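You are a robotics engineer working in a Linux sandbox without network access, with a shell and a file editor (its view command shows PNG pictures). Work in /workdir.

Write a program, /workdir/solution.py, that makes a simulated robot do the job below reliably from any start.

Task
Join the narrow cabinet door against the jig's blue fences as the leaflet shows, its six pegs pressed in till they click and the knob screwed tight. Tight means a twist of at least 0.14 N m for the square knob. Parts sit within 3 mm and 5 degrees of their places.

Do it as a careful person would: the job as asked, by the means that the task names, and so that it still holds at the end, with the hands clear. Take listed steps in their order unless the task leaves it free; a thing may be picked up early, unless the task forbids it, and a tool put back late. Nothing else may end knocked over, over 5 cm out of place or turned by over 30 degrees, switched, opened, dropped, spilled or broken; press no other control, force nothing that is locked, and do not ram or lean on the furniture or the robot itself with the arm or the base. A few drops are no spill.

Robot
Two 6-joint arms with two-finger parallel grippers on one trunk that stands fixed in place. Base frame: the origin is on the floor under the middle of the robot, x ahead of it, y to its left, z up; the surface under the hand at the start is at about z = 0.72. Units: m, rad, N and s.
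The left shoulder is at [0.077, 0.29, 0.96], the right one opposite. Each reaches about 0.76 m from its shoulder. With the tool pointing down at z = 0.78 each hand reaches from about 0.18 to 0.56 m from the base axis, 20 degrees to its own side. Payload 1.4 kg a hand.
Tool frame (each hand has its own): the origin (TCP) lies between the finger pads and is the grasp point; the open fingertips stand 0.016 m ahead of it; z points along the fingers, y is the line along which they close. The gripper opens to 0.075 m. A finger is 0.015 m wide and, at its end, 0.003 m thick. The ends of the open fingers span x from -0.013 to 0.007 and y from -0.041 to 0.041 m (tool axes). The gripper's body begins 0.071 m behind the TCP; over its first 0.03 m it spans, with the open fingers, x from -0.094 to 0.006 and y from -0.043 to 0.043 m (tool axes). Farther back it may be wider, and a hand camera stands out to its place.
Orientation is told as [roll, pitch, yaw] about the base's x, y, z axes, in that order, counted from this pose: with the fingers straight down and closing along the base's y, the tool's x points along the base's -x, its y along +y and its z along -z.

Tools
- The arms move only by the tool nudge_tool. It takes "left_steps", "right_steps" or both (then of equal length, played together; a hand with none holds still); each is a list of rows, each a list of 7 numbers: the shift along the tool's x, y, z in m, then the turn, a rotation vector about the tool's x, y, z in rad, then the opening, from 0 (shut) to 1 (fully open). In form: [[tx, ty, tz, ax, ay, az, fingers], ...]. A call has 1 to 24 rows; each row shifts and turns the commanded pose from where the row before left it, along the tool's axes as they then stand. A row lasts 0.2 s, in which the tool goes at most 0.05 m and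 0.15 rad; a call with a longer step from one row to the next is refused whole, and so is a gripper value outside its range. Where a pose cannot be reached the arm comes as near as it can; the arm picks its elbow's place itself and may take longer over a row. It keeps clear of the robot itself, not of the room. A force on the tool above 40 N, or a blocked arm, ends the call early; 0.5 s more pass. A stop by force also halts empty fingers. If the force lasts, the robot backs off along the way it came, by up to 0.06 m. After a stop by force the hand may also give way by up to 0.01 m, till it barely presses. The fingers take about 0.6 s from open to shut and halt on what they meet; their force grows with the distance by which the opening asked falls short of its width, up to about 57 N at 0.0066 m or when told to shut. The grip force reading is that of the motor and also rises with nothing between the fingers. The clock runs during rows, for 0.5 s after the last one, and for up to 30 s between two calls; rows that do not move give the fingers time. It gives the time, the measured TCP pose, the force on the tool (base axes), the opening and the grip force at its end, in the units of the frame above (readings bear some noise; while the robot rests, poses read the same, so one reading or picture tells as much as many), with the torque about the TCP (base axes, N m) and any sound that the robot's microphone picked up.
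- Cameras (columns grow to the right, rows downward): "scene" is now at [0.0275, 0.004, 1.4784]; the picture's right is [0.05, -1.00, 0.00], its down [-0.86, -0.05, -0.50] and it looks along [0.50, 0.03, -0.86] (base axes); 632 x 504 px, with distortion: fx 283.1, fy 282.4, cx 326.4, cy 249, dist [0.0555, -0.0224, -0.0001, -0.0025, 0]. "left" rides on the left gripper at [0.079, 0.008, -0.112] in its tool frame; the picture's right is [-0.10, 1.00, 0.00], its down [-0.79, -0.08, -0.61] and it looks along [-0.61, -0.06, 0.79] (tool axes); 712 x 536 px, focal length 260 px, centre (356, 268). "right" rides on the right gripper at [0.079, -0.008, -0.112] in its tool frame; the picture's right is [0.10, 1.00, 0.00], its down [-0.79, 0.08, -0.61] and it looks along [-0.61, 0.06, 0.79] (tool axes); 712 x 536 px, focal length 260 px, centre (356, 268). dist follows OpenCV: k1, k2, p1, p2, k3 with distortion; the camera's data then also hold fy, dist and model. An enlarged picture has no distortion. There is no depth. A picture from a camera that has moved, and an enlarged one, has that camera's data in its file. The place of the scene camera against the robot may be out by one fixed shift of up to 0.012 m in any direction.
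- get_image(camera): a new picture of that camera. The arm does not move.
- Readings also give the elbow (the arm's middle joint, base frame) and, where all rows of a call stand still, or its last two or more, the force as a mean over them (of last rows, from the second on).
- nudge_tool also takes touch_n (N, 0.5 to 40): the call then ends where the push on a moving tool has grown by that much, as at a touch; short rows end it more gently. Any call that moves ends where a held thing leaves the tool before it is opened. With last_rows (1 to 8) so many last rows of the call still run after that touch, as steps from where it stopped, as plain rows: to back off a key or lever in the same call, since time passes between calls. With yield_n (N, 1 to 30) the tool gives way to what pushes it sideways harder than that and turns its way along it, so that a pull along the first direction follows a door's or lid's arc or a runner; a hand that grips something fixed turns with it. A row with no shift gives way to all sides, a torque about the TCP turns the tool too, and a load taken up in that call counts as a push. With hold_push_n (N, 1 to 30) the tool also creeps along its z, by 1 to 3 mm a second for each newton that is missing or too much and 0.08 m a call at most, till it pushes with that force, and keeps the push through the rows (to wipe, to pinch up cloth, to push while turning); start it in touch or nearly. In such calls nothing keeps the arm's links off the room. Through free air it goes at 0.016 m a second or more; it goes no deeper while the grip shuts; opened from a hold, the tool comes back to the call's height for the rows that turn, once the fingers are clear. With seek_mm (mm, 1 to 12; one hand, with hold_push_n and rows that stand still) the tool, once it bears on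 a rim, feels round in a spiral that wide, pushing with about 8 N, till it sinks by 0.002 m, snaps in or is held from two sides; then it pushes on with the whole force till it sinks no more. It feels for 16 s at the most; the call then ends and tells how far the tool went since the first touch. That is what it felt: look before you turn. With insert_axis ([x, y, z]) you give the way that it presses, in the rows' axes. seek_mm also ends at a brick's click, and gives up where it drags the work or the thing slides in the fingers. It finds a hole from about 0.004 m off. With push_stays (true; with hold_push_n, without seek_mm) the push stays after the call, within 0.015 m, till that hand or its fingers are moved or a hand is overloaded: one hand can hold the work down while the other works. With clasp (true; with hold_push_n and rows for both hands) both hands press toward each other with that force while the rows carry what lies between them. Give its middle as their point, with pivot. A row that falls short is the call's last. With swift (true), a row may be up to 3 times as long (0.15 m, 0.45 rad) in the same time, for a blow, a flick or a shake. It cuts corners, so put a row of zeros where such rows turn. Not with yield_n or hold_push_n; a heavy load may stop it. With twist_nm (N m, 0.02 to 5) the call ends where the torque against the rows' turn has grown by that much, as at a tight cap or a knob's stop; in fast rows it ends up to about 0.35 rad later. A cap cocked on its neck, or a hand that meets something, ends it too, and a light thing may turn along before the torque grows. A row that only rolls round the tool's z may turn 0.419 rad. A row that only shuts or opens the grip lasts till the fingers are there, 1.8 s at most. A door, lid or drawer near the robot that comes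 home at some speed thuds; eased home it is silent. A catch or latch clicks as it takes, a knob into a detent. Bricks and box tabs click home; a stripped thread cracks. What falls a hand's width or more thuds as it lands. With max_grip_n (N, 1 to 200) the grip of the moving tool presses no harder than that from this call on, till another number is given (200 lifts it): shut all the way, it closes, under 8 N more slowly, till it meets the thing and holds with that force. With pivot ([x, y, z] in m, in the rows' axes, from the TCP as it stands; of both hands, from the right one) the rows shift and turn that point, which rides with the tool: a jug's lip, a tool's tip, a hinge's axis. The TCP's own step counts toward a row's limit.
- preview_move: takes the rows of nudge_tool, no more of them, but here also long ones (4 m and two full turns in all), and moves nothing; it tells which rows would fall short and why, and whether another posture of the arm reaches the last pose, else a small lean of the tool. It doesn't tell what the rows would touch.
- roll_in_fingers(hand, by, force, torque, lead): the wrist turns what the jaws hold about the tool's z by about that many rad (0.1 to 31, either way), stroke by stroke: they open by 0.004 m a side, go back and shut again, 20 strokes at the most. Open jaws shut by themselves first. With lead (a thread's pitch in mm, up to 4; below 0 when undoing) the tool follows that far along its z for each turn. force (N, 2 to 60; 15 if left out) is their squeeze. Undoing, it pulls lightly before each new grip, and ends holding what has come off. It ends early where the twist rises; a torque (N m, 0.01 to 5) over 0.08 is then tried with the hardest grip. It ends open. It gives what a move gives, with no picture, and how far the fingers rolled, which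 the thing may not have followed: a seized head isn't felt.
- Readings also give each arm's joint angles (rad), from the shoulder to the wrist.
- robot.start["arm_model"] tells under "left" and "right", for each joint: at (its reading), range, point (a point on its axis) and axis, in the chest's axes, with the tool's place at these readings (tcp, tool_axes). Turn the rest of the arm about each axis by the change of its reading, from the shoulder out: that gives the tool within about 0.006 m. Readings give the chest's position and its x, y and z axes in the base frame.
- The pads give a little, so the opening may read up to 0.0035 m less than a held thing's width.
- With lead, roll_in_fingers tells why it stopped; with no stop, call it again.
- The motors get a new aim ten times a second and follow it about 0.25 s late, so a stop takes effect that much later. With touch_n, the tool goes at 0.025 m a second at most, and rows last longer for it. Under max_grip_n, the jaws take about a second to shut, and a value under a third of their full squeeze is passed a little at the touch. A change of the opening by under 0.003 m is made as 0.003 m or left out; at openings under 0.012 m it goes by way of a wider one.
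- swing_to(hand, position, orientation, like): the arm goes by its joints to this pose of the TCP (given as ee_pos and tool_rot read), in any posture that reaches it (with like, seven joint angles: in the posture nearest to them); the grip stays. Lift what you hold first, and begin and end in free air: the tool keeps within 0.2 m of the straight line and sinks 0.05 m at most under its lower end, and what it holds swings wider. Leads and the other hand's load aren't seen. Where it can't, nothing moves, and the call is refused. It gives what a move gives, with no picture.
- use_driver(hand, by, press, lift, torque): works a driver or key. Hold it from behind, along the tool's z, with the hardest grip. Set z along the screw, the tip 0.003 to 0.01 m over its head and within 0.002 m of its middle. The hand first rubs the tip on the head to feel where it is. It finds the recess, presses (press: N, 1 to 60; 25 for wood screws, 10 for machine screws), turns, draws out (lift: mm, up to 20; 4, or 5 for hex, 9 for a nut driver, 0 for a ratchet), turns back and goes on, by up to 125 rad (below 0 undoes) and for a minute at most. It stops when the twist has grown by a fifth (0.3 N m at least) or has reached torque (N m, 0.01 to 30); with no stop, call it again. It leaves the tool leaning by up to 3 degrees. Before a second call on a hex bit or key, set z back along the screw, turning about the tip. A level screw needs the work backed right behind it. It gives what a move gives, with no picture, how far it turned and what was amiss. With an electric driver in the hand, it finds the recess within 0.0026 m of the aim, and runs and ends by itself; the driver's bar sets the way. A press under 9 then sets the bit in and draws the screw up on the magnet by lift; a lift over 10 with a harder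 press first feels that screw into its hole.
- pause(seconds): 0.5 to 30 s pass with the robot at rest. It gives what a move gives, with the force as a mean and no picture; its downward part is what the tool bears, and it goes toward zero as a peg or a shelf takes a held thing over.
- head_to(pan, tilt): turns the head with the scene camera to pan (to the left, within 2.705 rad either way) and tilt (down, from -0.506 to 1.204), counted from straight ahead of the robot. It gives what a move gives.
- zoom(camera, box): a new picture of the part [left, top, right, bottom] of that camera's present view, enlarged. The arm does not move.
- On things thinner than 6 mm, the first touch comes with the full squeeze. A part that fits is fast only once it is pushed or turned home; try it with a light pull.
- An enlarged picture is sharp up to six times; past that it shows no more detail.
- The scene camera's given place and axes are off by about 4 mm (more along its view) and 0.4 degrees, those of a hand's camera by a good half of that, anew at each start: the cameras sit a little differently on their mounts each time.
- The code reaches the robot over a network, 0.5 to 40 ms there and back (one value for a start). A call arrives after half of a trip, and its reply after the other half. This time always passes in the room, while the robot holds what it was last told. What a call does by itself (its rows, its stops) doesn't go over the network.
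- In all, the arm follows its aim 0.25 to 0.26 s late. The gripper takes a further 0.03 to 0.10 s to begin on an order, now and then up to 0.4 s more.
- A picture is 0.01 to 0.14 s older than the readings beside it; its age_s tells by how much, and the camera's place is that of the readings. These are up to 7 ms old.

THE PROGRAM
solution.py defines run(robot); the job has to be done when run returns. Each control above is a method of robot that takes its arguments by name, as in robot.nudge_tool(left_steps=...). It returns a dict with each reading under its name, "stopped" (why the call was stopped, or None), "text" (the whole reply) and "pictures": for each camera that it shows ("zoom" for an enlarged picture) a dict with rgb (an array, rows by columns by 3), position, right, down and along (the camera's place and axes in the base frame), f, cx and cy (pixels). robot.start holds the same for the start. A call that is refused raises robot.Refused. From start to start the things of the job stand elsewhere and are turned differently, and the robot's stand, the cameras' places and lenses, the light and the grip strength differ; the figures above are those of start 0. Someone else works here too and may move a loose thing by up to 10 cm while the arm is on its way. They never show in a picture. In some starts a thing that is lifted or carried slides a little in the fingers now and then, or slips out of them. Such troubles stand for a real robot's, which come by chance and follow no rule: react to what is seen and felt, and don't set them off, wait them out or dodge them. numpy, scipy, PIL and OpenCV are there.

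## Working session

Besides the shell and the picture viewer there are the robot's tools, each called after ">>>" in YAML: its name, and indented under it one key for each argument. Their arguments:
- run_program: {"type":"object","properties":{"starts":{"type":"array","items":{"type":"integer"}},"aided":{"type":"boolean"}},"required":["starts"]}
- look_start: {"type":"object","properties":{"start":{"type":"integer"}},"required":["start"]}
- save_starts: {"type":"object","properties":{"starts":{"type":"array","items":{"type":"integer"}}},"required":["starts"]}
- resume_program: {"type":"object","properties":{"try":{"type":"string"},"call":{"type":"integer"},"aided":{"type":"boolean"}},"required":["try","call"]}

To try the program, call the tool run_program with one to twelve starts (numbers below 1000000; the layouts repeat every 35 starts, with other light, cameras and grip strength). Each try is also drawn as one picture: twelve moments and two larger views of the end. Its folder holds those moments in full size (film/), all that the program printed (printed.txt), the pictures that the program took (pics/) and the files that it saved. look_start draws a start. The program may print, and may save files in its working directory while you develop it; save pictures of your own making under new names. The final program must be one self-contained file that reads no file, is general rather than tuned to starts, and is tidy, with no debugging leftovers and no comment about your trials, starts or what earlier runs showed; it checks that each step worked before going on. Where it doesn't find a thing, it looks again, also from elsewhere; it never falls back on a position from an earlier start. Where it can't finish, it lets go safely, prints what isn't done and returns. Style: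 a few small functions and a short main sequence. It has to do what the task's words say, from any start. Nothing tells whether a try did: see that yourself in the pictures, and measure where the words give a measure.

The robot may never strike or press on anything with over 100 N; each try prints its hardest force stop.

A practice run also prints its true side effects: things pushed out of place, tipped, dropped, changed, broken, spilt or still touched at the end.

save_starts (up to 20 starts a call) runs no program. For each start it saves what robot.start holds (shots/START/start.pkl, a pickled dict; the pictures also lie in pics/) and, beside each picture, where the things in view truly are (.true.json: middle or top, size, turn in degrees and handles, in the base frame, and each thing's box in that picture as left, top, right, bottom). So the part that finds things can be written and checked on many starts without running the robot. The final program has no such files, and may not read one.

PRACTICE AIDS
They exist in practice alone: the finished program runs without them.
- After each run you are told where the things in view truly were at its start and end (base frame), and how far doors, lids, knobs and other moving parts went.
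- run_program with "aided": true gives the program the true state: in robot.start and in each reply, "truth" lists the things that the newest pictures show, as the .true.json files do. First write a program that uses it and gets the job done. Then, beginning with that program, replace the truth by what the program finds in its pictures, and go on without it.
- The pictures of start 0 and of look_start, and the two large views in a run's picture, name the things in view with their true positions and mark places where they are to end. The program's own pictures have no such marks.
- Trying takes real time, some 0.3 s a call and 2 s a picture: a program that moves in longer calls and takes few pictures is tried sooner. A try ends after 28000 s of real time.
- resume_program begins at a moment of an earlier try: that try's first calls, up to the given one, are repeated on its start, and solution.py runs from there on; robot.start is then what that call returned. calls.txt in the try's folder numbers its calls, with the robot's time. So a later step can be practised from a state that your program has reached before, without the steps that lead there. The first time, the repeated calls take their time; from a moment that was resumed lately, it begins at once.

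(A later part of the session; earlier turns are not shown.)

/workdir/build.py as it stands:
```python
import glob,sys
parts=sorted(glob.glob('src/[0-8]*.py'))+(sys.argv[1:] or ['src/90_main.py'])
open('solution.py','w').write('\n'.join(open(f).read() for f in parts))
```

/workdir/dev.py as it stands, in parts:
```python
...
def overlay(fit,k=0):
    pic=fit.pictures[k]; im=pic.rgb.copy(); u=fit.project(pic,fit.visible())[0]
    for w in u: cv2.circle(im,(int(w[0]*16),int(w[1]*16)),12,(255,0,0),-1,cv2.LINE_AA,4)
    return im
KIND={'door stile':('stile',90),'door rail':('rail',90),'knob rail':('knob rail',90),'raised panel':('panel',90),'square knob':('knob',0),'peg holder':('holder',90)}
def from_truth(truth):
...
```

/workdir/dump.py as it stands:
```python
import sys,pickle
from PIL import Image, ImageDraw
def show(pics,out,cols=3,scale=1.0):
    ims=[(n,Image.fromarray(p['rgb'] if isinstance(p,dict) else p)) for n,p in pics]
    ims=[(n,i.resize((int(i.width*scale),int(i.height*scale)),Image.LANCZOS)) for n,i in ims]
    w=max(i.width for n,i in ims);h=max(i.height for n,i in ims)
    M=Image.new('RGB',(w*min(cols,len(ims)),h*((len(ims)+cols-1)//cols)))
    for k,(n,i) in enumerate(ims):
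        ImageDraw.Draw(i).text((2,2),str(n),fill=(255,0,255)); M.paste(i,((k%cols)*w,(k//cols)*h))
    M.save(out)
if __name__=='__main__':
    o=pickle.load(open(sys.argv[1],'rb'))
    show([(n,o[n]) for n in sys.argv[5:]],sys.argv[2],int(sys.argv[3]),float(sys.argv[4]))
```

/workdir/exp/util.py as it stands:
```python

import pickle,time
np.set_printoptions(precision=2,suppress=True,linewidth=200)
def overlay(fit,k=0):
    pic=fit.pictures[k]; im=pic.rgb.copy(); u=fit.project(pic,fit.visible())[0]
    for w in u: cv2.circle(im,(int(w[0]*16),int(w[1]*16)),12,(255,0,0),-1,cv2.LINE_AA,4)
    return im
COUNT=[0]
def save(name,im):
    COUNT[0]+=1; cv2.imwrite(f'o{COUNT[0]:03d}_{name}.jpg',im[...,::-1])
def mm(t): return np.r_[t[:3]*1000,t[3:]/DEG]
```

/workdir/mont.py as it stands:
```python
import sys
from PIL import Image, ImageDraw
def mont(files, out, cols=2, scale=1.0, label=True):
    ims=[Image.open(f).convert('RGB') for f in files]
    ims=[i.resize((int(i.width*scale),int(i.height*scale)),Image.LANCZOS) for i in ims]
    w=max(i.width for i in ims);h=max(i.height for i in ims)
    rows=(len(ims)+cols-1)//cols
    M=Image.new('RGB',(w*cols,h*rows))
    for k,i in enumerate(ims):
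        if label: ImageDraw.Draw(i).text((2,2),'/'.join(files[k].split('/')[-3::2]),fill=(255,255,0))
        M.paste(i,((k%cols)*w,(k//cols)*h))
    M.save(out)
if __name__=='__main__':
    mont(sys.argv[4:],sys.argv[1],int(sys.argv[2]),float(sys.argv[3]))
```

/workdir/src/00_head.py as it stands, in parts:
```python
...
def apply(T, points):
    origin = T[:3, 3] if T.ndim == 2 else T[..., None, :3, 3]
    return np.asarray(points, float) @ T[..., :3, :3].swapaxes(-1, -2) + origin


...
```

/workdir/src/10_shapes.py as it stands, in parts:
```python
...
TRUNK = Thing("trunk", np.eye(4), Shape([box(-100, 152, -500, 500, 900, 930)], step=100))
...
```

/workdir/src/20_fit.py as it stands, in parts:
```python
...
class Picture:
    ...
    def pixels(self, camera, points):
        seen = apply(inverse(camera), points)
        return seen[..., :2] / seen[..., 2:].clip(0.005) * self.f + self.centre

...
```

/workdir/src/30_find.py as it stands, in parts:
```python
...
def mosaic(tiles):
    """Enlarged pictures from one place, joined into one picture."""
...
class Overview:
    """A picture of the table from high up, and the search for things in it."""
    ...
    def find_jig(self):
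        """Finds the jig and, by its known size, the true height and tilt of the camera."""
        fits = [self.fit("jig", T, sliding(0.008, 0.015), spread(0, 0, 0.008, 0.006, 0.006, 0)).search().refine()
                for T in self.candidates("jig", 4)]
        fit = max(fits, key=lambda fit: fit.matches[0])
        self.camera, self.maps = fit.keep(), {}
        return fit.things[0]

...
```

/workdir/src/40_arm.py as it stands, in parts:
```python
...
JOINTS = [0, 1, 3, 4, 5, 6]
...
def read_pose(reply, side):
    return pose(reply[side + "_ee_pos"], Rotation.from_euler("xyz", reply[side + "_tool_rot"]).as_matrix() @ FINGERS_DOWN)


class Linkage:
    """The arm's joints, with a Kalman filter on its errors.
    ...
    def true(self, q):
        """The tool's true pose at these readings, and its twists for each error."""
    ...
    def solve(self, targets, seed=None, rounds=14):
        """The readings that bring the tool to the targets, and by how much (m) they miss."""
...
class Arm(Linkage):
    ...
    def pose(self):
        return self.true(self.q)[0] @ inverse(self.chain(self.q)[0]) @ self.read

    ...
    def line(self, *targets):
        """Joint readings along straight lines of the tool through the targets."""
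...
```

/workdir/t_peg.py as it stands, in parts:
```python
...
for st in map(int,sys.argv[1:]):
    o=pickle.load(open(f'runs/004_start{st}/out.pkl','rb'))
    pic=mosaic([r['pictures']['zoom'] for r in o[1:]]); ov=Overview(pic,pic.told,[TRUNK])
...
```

```bash
cd /workdir; cut -c1-200 runs/009_start3/printed.txt | head -60; ls runs/009_start3
```

```text
[('stile', np.float64(1.0)), ('stile', np.float64(1.0)), ('holder', np.float64(0.99)), ('rail', np.float64(0.96)), ('rail', np.float64(0.91)), ('knob rail', np.float64(0.84)), ('panel', np.float64(0.7
mount True [ 2.93  0.28 -2.23  0.11  0.09 -0.11]
left 0 [0.88 0.9  0.55 0.54 0.73 0.7  0.63 0.59 0.66 0.   0.   0.57] [-3.53 -2.96  1.03 -1.36 -1.95 -1.36] off [-1.28 -0.44  1.81 -0.05  0.26 -0.74]
left 1 [0.81 0.98 0.59 0.95 0.   0.7  0.   0.5  0.52 0.62 0.7  0.8 ] [-0.47  1.07  2.15 -0.49 -0.86  0.02] off [-1.99  1.46 -0.21  0.69  0.55  0.89]
left 2 [0.85 0.95 1.   0.79 0.92 0.83 0.72 0.   0.   0.64 0.74 0.36] [ 0.44  1.69 -1.29  0.24  0.03  0.13] off [ 0.58 -1.43  0.9  -0.61  0.14 -0.91]
left 3 [0.89 0.99 0.97 0.68 0.62 0.88 0.   0.48 0.54 0.75] [-0.55  0.66 -0.79  0.06 -0.04  0.05] off [-1.29  2.76 -1.95  0.46  0.45  0.97]
lag 0 [-2.1 -0.   0.4  1.7  2.3  2.3  1.5 -0.  -0.  -0.  -0.6 -0.7 -1.8 -2.3 -0.2 -1.2 -0.3  0.2]
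lag 1 [-0.5 -0.4  0.4  0.5  1.   0.4  0.9  1.4  0.9  1.1  0.4 -0.1 -0.1  0.1  0.1 -0.1  0.4  0.3]
lag 2 [-3.2 -2.6 -2.8 -3.  -1.8 -1.  -0.5  0.3  0.7  1.2  1.5  2.   0.5 -0.3 -1.  -1.5 -2.  -2.4]
15 tip 4.4 lag 1.8 [0.  0.2 0.8]
15 tip 3.4 lag 2.3 [-0.8  0.1  1.7]
15 tip 1.0 lag 1.4 [-0.5  0.6  0.8]
15 tip 0.1 lag 2.0 [-0.2 -0.1  0.3]
15 tip -0.6 lag 2.8 [-0.8  0.6  5.7]
15 tip -1.0 lag 3.9 [-2.   0.5  9.2]
15 tip -1.2 lag 5.2 [ 0.   1.  13.6]
15 tip -1.6 lag 6.3 [-3.3  2.7 16.4]
15 tip -1.9 lag 7.5 [-3.4  1.9 17.2]
15 tip -2.2 lag 8.7 [-2.2  3.1 19.7]
by camera -0.665740080095234 [ 0.15 -0.74  1.57 -0.1  -0.2  -0.12]
40 tip 3.3 lag -0.3 [0.  0.5 1. ]
40 tip 1.5 lag -0.7 [-0.3 -0.9  1. ]
40 tip -0.0 lag -0.7 [0.1 1.3 1. ]
40 tip -0.6 lag 0.2 [-1.7  1.6  3.3]
40 tip -0.9 lag 1.4 [-3.4  2.1  7. ]
40 tip -1.6 lag 2.2 [-8.7  5.6 14.2]
40 tip -2.2 lag 3.1 [-9.6  8.6 22.2]
40 tip -2.5 lag 4.3 [-14.2  10.1  28.4]
40 tip -4.0 lag 4.3 [-16.   12.9  33.7]
40 tip -1.4 lag 0.0 [-6.2  4.  15.3]
by camera 0.12695322119937735 [-0.16 -0.06  1.47 -0.19 -0.24  0.08]
time: 93.3
left_ee_pos: [0.3925, 0.063, 0.7439]
left_tool_rot: [-0.017, -0.649, -0.543]
left_ft_force: [-2.5, 2.8, 8.5]
left_moment: [-0.07, 0.04, -0.09]
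left_width: 0.0298
left_grip_force: 0.1
left_joint angles: [0.627, 0.597, 0.0, 2.244, -0.349, 1.604, 0.066]
left_elbow: [0.1969, 0.201, 1.1778]
right_ee_pos: [0.1503, -0.5517, 1.0211]
right_tool_rot: [-0.009, -0.004, -0.908]
right_ft_force: [0.1, -0.7, 0.4]
right_moment: [0.0, 0.03, 0.01]
right_width: 0.075
right_grip_force: 0.1
right_joint angles: [-1.178, 0.148, 0.0, 1.501, 1.485, 1.578, -0.271]
right_elbow: [0.0828, -0.3549, 1.2211]
left joints allow a turn about the tool's z of: [2.094, -1.92]
chest position: [-0.0002, -0.0002, 0.9601]
chest axes: [[1.0, 0.0, 0.0002], [0.0, 1.0, 0.0], [-0.0002, 0.0, 1.0]]
head pan, tilt: [0.0, 1.042]
stops so far: 1, the hardest at 41 N
stopped in row 5 (left hand): the force on the tool changed by as much as was asked; the commanded pose now lies on the row's line, as far along as the tool got
every row is in reach
after stop [ 2.2  -1.2  29.8  -0.59 -0.98  0.11]
mount True [-0.89 -0.16 -1.45 -0.18  0.01  0.18]
right 0 [0.9  0.94 0.94 0.72 0.94 0.77 0.56 0.67] [-0.37  2.09 -3.99 -1.68 -1.08  4.27] off [-1.66 -0.63  1.31  0.18  0.46  0.34]
right 1 [0.86 0.99 0.   0.94 0.83 0.69 0.71 0.83] [ 4.36 -3.03 -0.32 -0.47 -0.09 -0.24] off [-1.92 -1.28  1.23 -0.29  0.81  0.9 ]
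right 2 [0.87 0.99 0.69 0.   0.7  0.   0.  ] [ 0.58  1.39 -0.73  0.04  0.    0.07] off [ 0.56  0.43 -0.96 -0.19 -0.3  -0.68]
calls.txt
film
film.png
o001_left0.jpg
o002_left1.jpg
o003_left2.jpg
o004_left3.jpg
o005_touch.jpg
o006_touch.jpg
o007_right0.jpg
o008_right1.jpg
o009_right2.jpg
o010_right3.jpg
pics
printed.txt
solution.py
```

```bash
cd /workdir
cat > t2.py <<'EOF'
from dev import *
for st in (0,3,7):
    o=pickle.load(open(f'runs/008_start{st}/out.pkl','rb'))
    for h in ('left','right'):
        K=Linkage(o['start'],h); K.errors[:]=0; L=[];D=[];qp=None
        for hh,r,pic,P,R in o['views']:
            if hh!=h: continue
            q=np.array(r[h+'_joint angles'])[JOINTS]; qc,m=K.solve(pose(P,R),q); qr,m=K.solve(read_pose(r,h),q)
            if qp is not None: L.append(qc-qr); D.append(q-qp)
            qp=q
        L=np.array(L)*1000;D=np.array(D); s=''
        for j in range(6):
            a,b=L[D[:,j]>0.05,j],L[D[:,j]<-0.05,j]; s+=f'| {a.mean():.1f}±{a.std():.1f} {b.mean():.1f}±{b.std():.1f} '
        print(st,h,s)
print((qr-q)*1000)
EOF
python t2.py
```

```text
0 left | -0.1±1.3 -0.0±1.3 | 3.5±2.9 -4.8±1.9 | 1.9±2.4 -0.7±4.8 | 5.2±2.7 -8.3±4.1 | 8.6±2.6 -8.1±3.0 | 6.5±2.0 -6.9±2.5 
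0 right | -0.0±1.2 0.3±1.0 | 4.9±2.8 -5.0±2.1 | 0.3±3.4 -2.9±5.3 | 9.3±4.0 -8.5±4.7 | 8.8±2.3 -8.0±2.9 | 8.4±2.3 -9.2±1.8 
3 left | 0.2±1.5 -0.4±0.9 | 5.2±2.5 -5.1±2.1 | 1.7±3.2 -2.8±5.4 | 6.2±5.0 -7.0±3.2 | 10.4±3.3 -10.2±3.1 | 9.0±1.6 -10.1±1.8 
3 right | 0.0±1.4 -0.1±0.6 | 2.5±2.9 -5.6±2.3 | 1.6±4.5 1.1±6.1 | 4.8±4.7 -6.4±5.8 | 9.6±1.4 -9.4±1.7 | 9.6±1.7 -9.9±2.0 
7 left | -0.2±1.1 0.1±1.0 | 4.3±1.6 -4.8±2.0 | 1.3±4.2 -3.6±2.9 | 35.4±62.2 -6.4±4.7 | 9.8±2.2 -9.9±1.8 | 9.7±2.0 -9.3±2.3 
7 right | -0.2±0.7 0.3±0.6 | 4.1±2.3 -5.2±2.2 | 2.7±3.1 -1.7±3.8 | 5.8±3.8 -8.2±4.0 | 7.9±1.4 -8.7±1.5 | 9.5±1.6 -10.5±1.2 
[ 0.25  0.72  0.61  0.18 -0.39  0.15]
```

View /workdir/runs/009_start3/o004_left3.jpg

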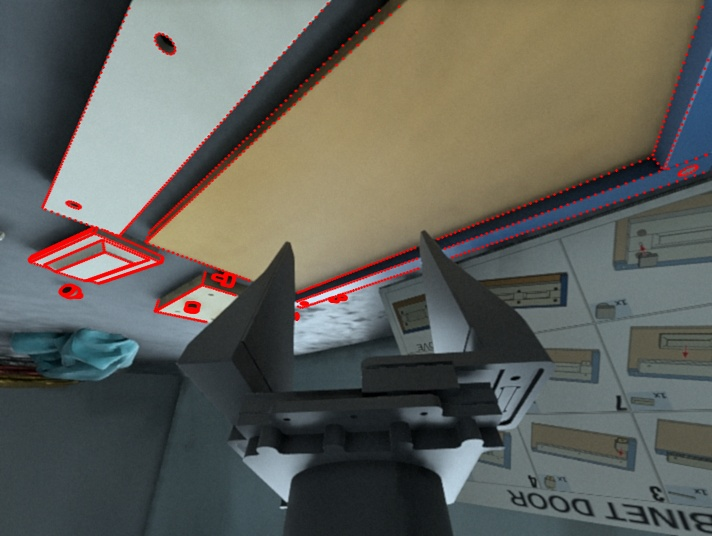

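```bash
cd /workdir; grep -h -i -o '{"name": "[^"]*chest[^}]*}' shots/*/pics/*.true.json | head -5; ls runs/009_start3/film; python mont.py tmp/a.png 3 0.8 shots/7/pics/000_left.png shots/15/pics/000_left.png shots/27/pics/000_left.png shots/7/pics/000_scene.png shots/15/pics/000_scene.png shots/27/pics/000_scene.png; python - <<'EOF'
import json,glob
for f in glob.glob('/workdir/shots/*/pics/*.true.json'):
    for t in json.load(open(f))['things']:
        if 'chest' in t['name'] or 'shirt' in t['name']: print(f.split('/')[3],t)
EOF
```

```text
{"name": "right hall chest top drawer", "centre": [0.628, 0.7, 0.705], "handles": [[0.454, 0.7, 0.725]], "moves": "slides", "axis": [-1.0, 0.0, 0.0], "now": 0.0, "shut_open": [0.0, 0.25], "box": [370, 172, 712, 265]}
{"name": "right hall chest top drawer", "centre": [0.628, 0.7, 0.705], "handles": [[0.454, 0.7, 0.725]], "moves": "slides", "axis": [-1.0, 0.0, 0.0], "now": 0.0, "shut_open": [0.0, 0.25], "box": [696, 277, 712, 299]}
{"name": "right hall chest top drawer", "centre": [0.628, 0.7, 0.705], "handles": [[0.454, 0.7, 0.725]], "moves": "slides", "axis": [-1.0, 0.0, 0.0], "now": 0.0, "shut_open": [0.0, 0.25], "box": [45, 264, 180, 303]}
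00_0s.png
01_6s.png
02_19s.png
03_30s.png
04_40s.png
05_50s.png
06_55s.png
07_66s.png
08_78s.png
09_89s.png
10_100s.png
11_108s.png
21 {'name': 'small teal t-shirt', 'centre': [0.487, -0.611, 0.746], 'corners': [[0.521, -0.501, 0.728], [0.376, -0.576, 0.725], [0.425, -0.69, 0.751], [0.586, -0.702, 0.728]], 'top_z': 0.793, 'own_corners': [[0.505, -0.619, 0.721], [0.471, -0.56, 0.721], [0.449, -0.524, 0.725], [0.553, -0.684, 0.721]], 'lies_open': 0.24, 'neck': [0.487, -0.496, 0.721], 'box': [530, 266, 636, 333]}
21 {'name': 'small teal t-shirt', 'centre': [0.487, -0.611, 0.746], 'corners': [[0.521, -0.501, 0.728], [0.376, -0.576, 0.725], [0.425, -0.69, 0.751], [0.586, -0.702, 0.728]], 'top_z': 0.793, 'own_corners': [[0.505, -0.619, 0.721], [0.471, -0.56, 0.721], [0.449, -0.524, 0.725], [0.553, -0.684, 0.721]], 'lies_open': 0.24, 'neck': [0.487, -0.496, 0.721], 'box': [255, 213, 406, 325]}
21 {'name': 'small teal t-shirt', 'centre': [0.487, -0.611, 0.746], 'corners': [[0.521, -0.501, 0.728], [0.376, -0.576, 0.725], [0.425, -0.69, 0.751], [0.586, -0.702, 0.728]], 'top_z': 0.793, 'own_corners': [[0.505, -0.619, 0.721], [0.471, -0.56, 0.721], [0.449, -0.524, 0.725], [0.553, -0.684, 0.721]], 'lies_open': 0.24, 'neck': [0.487, -0.496, 0.721]}
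30 {'name': 'small teal t-shirt', 'centre': [0.487, -0.661, 0.746], 'corners': [[0.521, -0.551, 0.728], [0.376, -0.626, 0.725], [0.425, -0.74, 0.751], [0.586, -0.752, 0.728]], 'top_z': 0.793, 'own_corners': [[0.505, -0.669, 0.721], [0.471, -0.61, 0.721], [0.449, -0.574, 0.725], [0.553, -0.734, 0.721]], 'lies_open': 0.24, 'neck': [0.487, -0.546, 0.721], 'box': [513, 197, 605, 267]}
30 {'name': 'small teal t-shirt', 'centre': [0.487, -0.661, 0.746], 'corners': [[0.521, -0.551, 0.728], [0.376, -0.626, 0.725], [0.425, -0.74, 0.751], [0.586, -0.752, 0.728]], 'top_z': 0.793, 'own_corners': [[0.505, -0.669, 0.721], [0.471, -0.61, 0.721], [0.449, -0.574, 0.725], [0.553, -0.734, 0.721]], 'lies_open': 0.24, 'neck': [0.487, -0.546, 0.721], 'box': [154, 227, 308, 320]}
30 {'name': 'small teal t-shirt', 'centre': [0.487, -0.661, 0.746], 'corners': [[0.521, -0.551, 0.728], [0.376, -0.626, 0.725], [0.425, -0.74, 0.751], [0.586, -0.752, 0.728]], 'top_z': 0.793, 'own_corners': [[0.505, -0.669, 0.721], [0.471, -0.61, 0.721], [0.449, -0.574, 0.725], [0.553, -0.734, 0.721]], 'lies_open': 0.24, 'neck': [0.487, -0.546, 0.721], 'box': [0, 287, 4, 309]}
7 {'name': 'right hall chest top drawer', 'centre': [0.628, 0.7, 0.705], 'handles': [[0.454, 0.7, 0.725]], 'moves': 'slides', 'axis': [-1.0, 0.0, 0.0], 'now': 0.0, 'shut_open': [0.0, 0.25], 'box': [45, 264, 180, 303]}
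7 {'name': 'right hall chest top drawer', 'centre': [0.628, 0.7, 0.705], 'handles': [[0.454, 0.7, 0.725]], 'moves': 'slides', 'axis': [-1.0, 0.0, 0.0], 'now': 0.0, 'shut_open': [0.0, 0.25], 'box': [696, 277, 712, 299]}
7 {'name': 'right hall chest top drawer', 'centre': [0.628, 0.7, 0.705], 'handles': [[0.454, 0.7, 0.725]], 'moves': 'slides', 'axis': [-1.0, 0.0, 0.0], 'now': 0.0, 'shut_open': [0.0, 0.25], 'box': [370, 172, 712, 265]}
15 {'name': 'small teal t-shirt', 'centre': [0.537, -0.611, 0.746], 'corners': [[0.571, -0.501, 0.728], [0.426, -0.576, 0.725], [0.475, -0.69, 0.751], [0.636, -0.702, 0.728]], 'top_z': 0.793, 'own_corners': [[0.555, -0.619, 0.721], [0.521, -0.56, 0.721], [0.499, -0.524, 0.725], [0.603, -0.684, 0.721]], 'lies_open': 0.24, 'neck': [0.537, -0.496, 0.721], 'box': [512, 254, 600, 314]}
15 {'name': 'small teal t-shirt', 'centre': [0.537, -0.611, 0.746], 'corners': [[0.571, -0.501, 0.728], [0.426, -0.576, 0.725], [0.475, -0.69, 0.751], [0.636, -0.702, 0.728]], 'top_z': 0.793, 'own_corners': [[0.555, -0.619, 0.721], [0.521, -0.56, 0.721], [0.499, -0.524, 0.725], [0.603, -0.684, 0.721]], 'lies_open': 0.24, 'neck': [0.537, -0.496, 0.721], 'box': [224, 204, 377, 310]}
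15 {'name': 'small teal t-shirt', 'centre': [0.537, -0.611, 0.746], 'corners': [[0.571, -0.501, 0.728], [0.426, -0.576, 0.725], [0.475, -0.69, 0.751], [0.636, -0.702, 0.728]], 'top_z': 0.793, 'own_corners': [[0.555, -0.619, 0.721], [0.521, -0.56, 0.721], [0.499, -0.524, 0.725], [0.603, -0.684, 0.721]], 'lies_open': 0.24, 'neck': [0.537, -0.496, 0.721]}
16 {'name': 'small teal t-shirt', 'centre': [0.487, -0.661, 0.746], 'corners': [[0.521, -0.551, 0.728], [0.376, -0.626, 0.725], [0.425, -0.74, 0.751], [0.586, -0.752, 0.728]], 'top_z': 0.793, 'own_corners': [[0.505, -0.669, 0.721], [0.471, -0.61, 0.721], [0.449, -0.574, 0.725], [0.553, -0.734, 0.721]], 'lies_open': 0.24, 'neck': [0.487, -0.546, 0.721], 'box': [530, 269, 627, 331]}
16 {'name': 'small teal t-shirt', 'centre': [0.487, -0.661, 0.746], 'corners': [[0.521, -0.551, 0.728], [0.376, -0.626, 0.725], [0.425, -0.74, 0.751], [0.586, -0.752, 0.728]], 'top_z': 0.793, 'own_corners': [[0.505, -0.669, 0.721], [0.471, -0.61, 0.721], [0.449, -0.574, 0.725], [0.553, -0.734, 0.721]], 'lies_open': 0.24, 'neck': [0.487, -0.546, 0.721], 'box': [168, 241, 315, 329]}
16 {'name': 'small teal t-shirt', 'centre': [0.487, -0.661, 0.746], 'corners': [[0.521, -0.551, 0.728], [0.376, -0.626, 0.725], [0.425, -0.74, 0.751], [0.586, -0.752, 0.728]], 'top_z': 0.793, 'own_corners': [[0.505, -0.669, 0.721], [0.471, -0.61, 0.721], [0.449, -0.574, 0.725], [0.553, -0.734, 0.721]], 'lies_open': 0.24, 'neck': [0.487, -0.546, 0.721]}
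4 {'name': 'small teal t-shirt', 'centre': [0.487, -0.611, 0.746], 'corners': [[0.521, -0.501, 0.728], [0.376, -0.576, 0.725], [0.425, -0.69, 0.751], [0.586, -0.702, 0.728]], 'top_z': 0.793, 'own_corners': [[0.505, -0.619, 0.721], [0.471, -0.56, 0.721], [0.449, -0.524, 0.725], [0.553, -0.684, 0.721]], 'lies_open': 0.24, 'neck': [0.487, -0.496, 0.721], 'box': [506, 246, 601, 306]}
4 {'name': 'small teal t-shirt', 'centre': [0.487, -0.611, 0.746], 'corners': [[0.521, -0.501, 0.728], [0.376, -0.576, 0.725], [0.425, -0.69, 0.751], [0.586, -0.702, 0.728]], 'top_z': 0.793, 'own_corners': [[0.505, -0.619, 0.721], [0.471, -0.56, 0.721], [0.449, -0.524, 0.725], [0.553, -0.684, 0.721]], 'lies_open': 0.24, 'neck': [0.487, -0.496, 0.721], 'box': [257, 207, 407, 319]}
4 {'name': 'small teal t-shirt', 'centre': [0.487, -0.611, 0.746], 'corners': [[0.521, -0.501, 0.728], [0.376, -0.576, 0.725], [0.425, -0.69, 0.751], [0.586, -0.702, 0.728]], 'top_z': 0.793, 'own_corners': [[0.505, -0.619, 0.721], [0.471, -0.56, 0.721], [0.449, -0.524, 0.725], [0.553, -0.684, 0.721]], 'lies_open': 0.24, 'neck': [0.487, -0.496, 0.721]}
1 {'name': 'small teal t-shirt', 'centre': [0.487, -0.611, 0.746], 'corners': [[0.521, -0.501, 0.728], [0.376, -0.576, 0.725], [0.425, -0.69, 0.751], [0.586, -0.702, 0.728]], 'top_z': 0.793, 'own_corners': [[0.505, -0.619, 0.721], [0.471, -0.56, 0.721], [0.449, -0.524, 0.725], [0.553, -0.684, 0.721]], 'lies_open': 0.24, 'neck': [0.487, -0.496, 0.721], 'box': [574, 297, 651, 375]}
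1 {'name': 'small teal t-shirt', 'centre': [0.487, -0.611, 0.746], 'corners': [[0.521, -0.501, 0.728], [0.376, -0.576, 0.725], [0.425, -0.69, 0.751], [0.586, -0.702, 0.728]], 'top_z': 0.793, 'own_corners': [[0.505, -0.619, 0.721], [0.471, -0.56, 0.721], [0.449, -0.524, 0.725], [0.553, -0.684, 0.721]], 'lies_open': 0.24, 'neck': [0.487, -0.496, 0.721], 'box': [223, 187, 387, 302]}
1 {'name': 'small teal t-shirt', 'centre': [0.487, -0.611, 0.746], 'corners': [[0.521, -0.501, 0.728], [0.376, -0.576, 0.725], [0.425, -0.69, 0.751], [0.586, -0.702, 0.728]], 'top_z': 0.793, 'own_corners': [[0.505, -0.619, 0.721], [0.471, -0.56, 0.721], [0.449, -0.524, 0.725], [0.553, -0.684, 0.721]], 'lies_open': 0.24, 'neck': [0.487, -0.496, 0.721], 'box': [0, 240, 41, 300]}
34 {'name': 'small teal t-shirt', 'centre': [0.537, -0.661, 0.746], 'corners': [[0.571, -0.551, 0.728], [0.426, -0.626, 0.725], [0.475, -0.74, 0.751], [0.636, -0.752, 0.728]], 'top_z': 0.793, 'own_corners': [[0.555, -0.669, 0.721], [0.521, -0.61, 0.721], [0.499, -0.574, 0.725], [0.603, -0.734, 0.721]], 'lies_open': 0.24, 'neck': [0.537, -0.546, 0.721], 'box': [497, 142, 569, 207]}
34 {'name': 'small teal t-shirt', 'centre': [0.537, -0.661, 0.746], 'corners': [[0.571, -0.551, 0.728], [0.426, -0.626, 0.725], [0.475, -0.74, 0.751], [0.636, -0.752, 0.728]], 'top_z': 0.793, 'own_corners': [[0.555, -0.669, 0.721], [0.521, -0.61, 0.721], [0.499, -0.574, 0.725], [0.603, -0.734, 0.721]], 'lies_open': 0.24, 'neck': [0.537, -0.546, 0.721], 'box': [179, 252, 313, 333]}
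34 {'name': 'small teal t-shirt', 'centre': [0.537, -0.661, 0.746], 'corners': [[0.571, -0.551, 0.728], [0.426, -0.626, 0.725], [0.475, -0.74, 0.751], [0.636, -0.752, 0.728]], 'top_z': 0.793, 'own_corners': [[0.555, -0.669, 0.721], [0.521, -0.61, 0.721], [0.499, -0.574, 0.725], [0.603, -0.734, 0.721]], 'lies_open': 0.24, 'neck': [0.537, -0.546, 0.721], 'box': [0, 267, 91, 347]}
```

View /workdir/runs/009_start3/film.png

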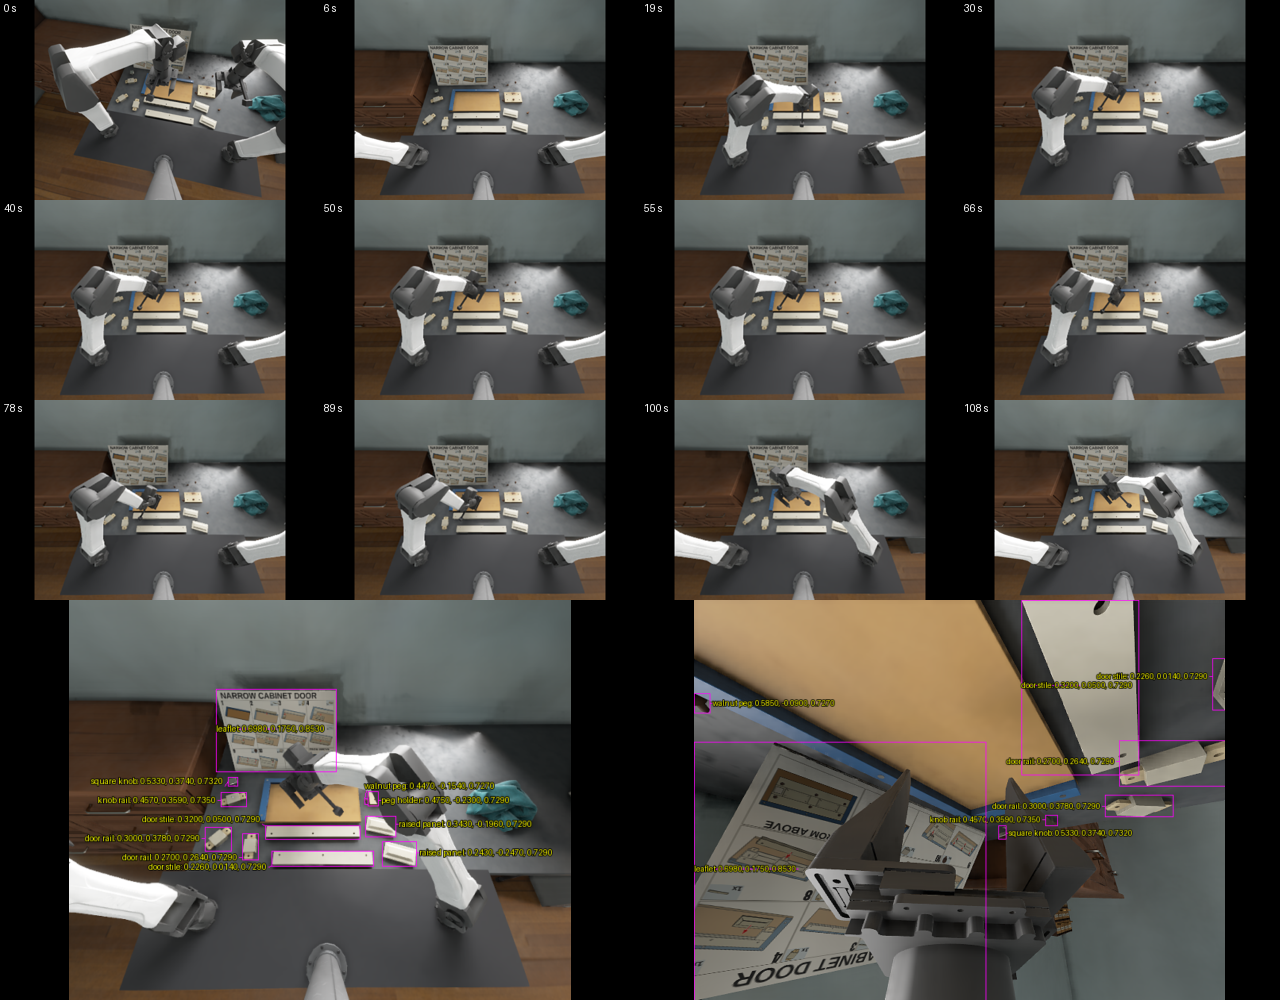

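```bash
cd /workdir; cat > t2.py <<'EOF'
from dev import *
ims=[]
for st in (7,2,9):
    o=pickle.load(open(f'runs/004_start{st}/out.pkl','rb'))
    pic=mosaic([r['pictures']['zoom'] for r in o[1:]]); im=pic.rgb.copy()
    ov=Overview(pic,pic.told,[TRUNK]); jig=ov.find_jig(); print(jig.place)
    im=np.uint8((im/255.)**0.6*255)
    if st==7:
        for y in np.arange(0.40,0.56,0.02):
            u=pic.pixels(ov.camera,np.array([(0.463,y,0.6),(0.463,y,0.85)])).astype(int); cv2.line(im,tuple(u[0]),tuple(u[1]),(0,255,0)); cv2.putText(im,f'{y*100:.0f}',tuple(u[0]),0,0.35,(0,255,0))
        for z in (0.76,0.8,0.84):
            u=pic.pixels(ov.camera,np.array([(0.463,0.4,z),(0.463,0.56,z)])).astype(int); cv2.line(im,tuple(u[0]),tuple(u[1]),(0,255,255))
    for y in (0.2,0.25,0.3):
        u=pic.pixels(ov.camera,apply(jig.pose,[(-0.3,y,0),(0.1,y,0)])).astype(int); cv2.line(im,tuple(u[0]),tuple(u[1]),(255,0,0))
    ims.append((st,np.ascontiguousarray(im[:,:650])))
show(ims,'tmp/a.png',3,1)
import json
for s in range(35):
    T=[t for c in ('scene','left','right') for t in json.load(open(f'shots/{s}/pics/000_{c}.true.json'))['things'] if 'size' in t and t['name']!='leaflet']
    st=max((t for t in T if t['name']=='door stile'),key=lambda t:t['centre'][0])['centre']
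    print(f"{s}:{st[1]+.165:.2f}/{max(t['centre'][1] for t in T):.2f}/{min(t['centre'][1] for t in T):.2f}",end=' ')
EOF
python t2.py
```

```text
[0.56 0.13 0.72]
[0.57 0.18 0.72]
[0.57 0.13 0.72]
0:0.28/0.46/-0.32 1:0.25/0.46/-0.32 2:0.14/0.32/-0.40 3:0.22/0.38/-0.33 4:0.26/0.43/-0.33 5:0.17/0.35/-0.43 6:0.23/0.39/-0.34 7:0.13/0.32/-0.47 8:0.25/0.43/-0.33 9:0.13/0.27/-0.39 10:0.23/0.44/-0.34 11:0.23/0.41/-0.42 12:0.23/0.41/-0.38 13:0.15/0.34/-0.43 14:0.33/0.48/-0.29 15:0.36/0.45/-0.23 16:0.23/0.41/-0.39 17:0.23/0.32/-0.40 18:0.31/0.47/-0.36 19:0.19/0.38/-0.42 20:0.28/0.48/-0.32 21:0.32/0.46/-0.33 22:0.14/0.32/-0.43 23:0.22/0.40/-0.34 24:0.28/0.43/-0.35 25:0.30/0.49/-0.25 26:0.16/0.32/-0.40 27:0.12/0.27/-0.51 28:0.35/0.32/-0.45 29:0.20/0.44/-0.30 30:0.23/0.40/-0.29 31:0.30/0.45/-0.30 32:0.18/0.33/-0.37 33:0.19/0.35/-0.35 34:0.23/0.43/-0.34 
```

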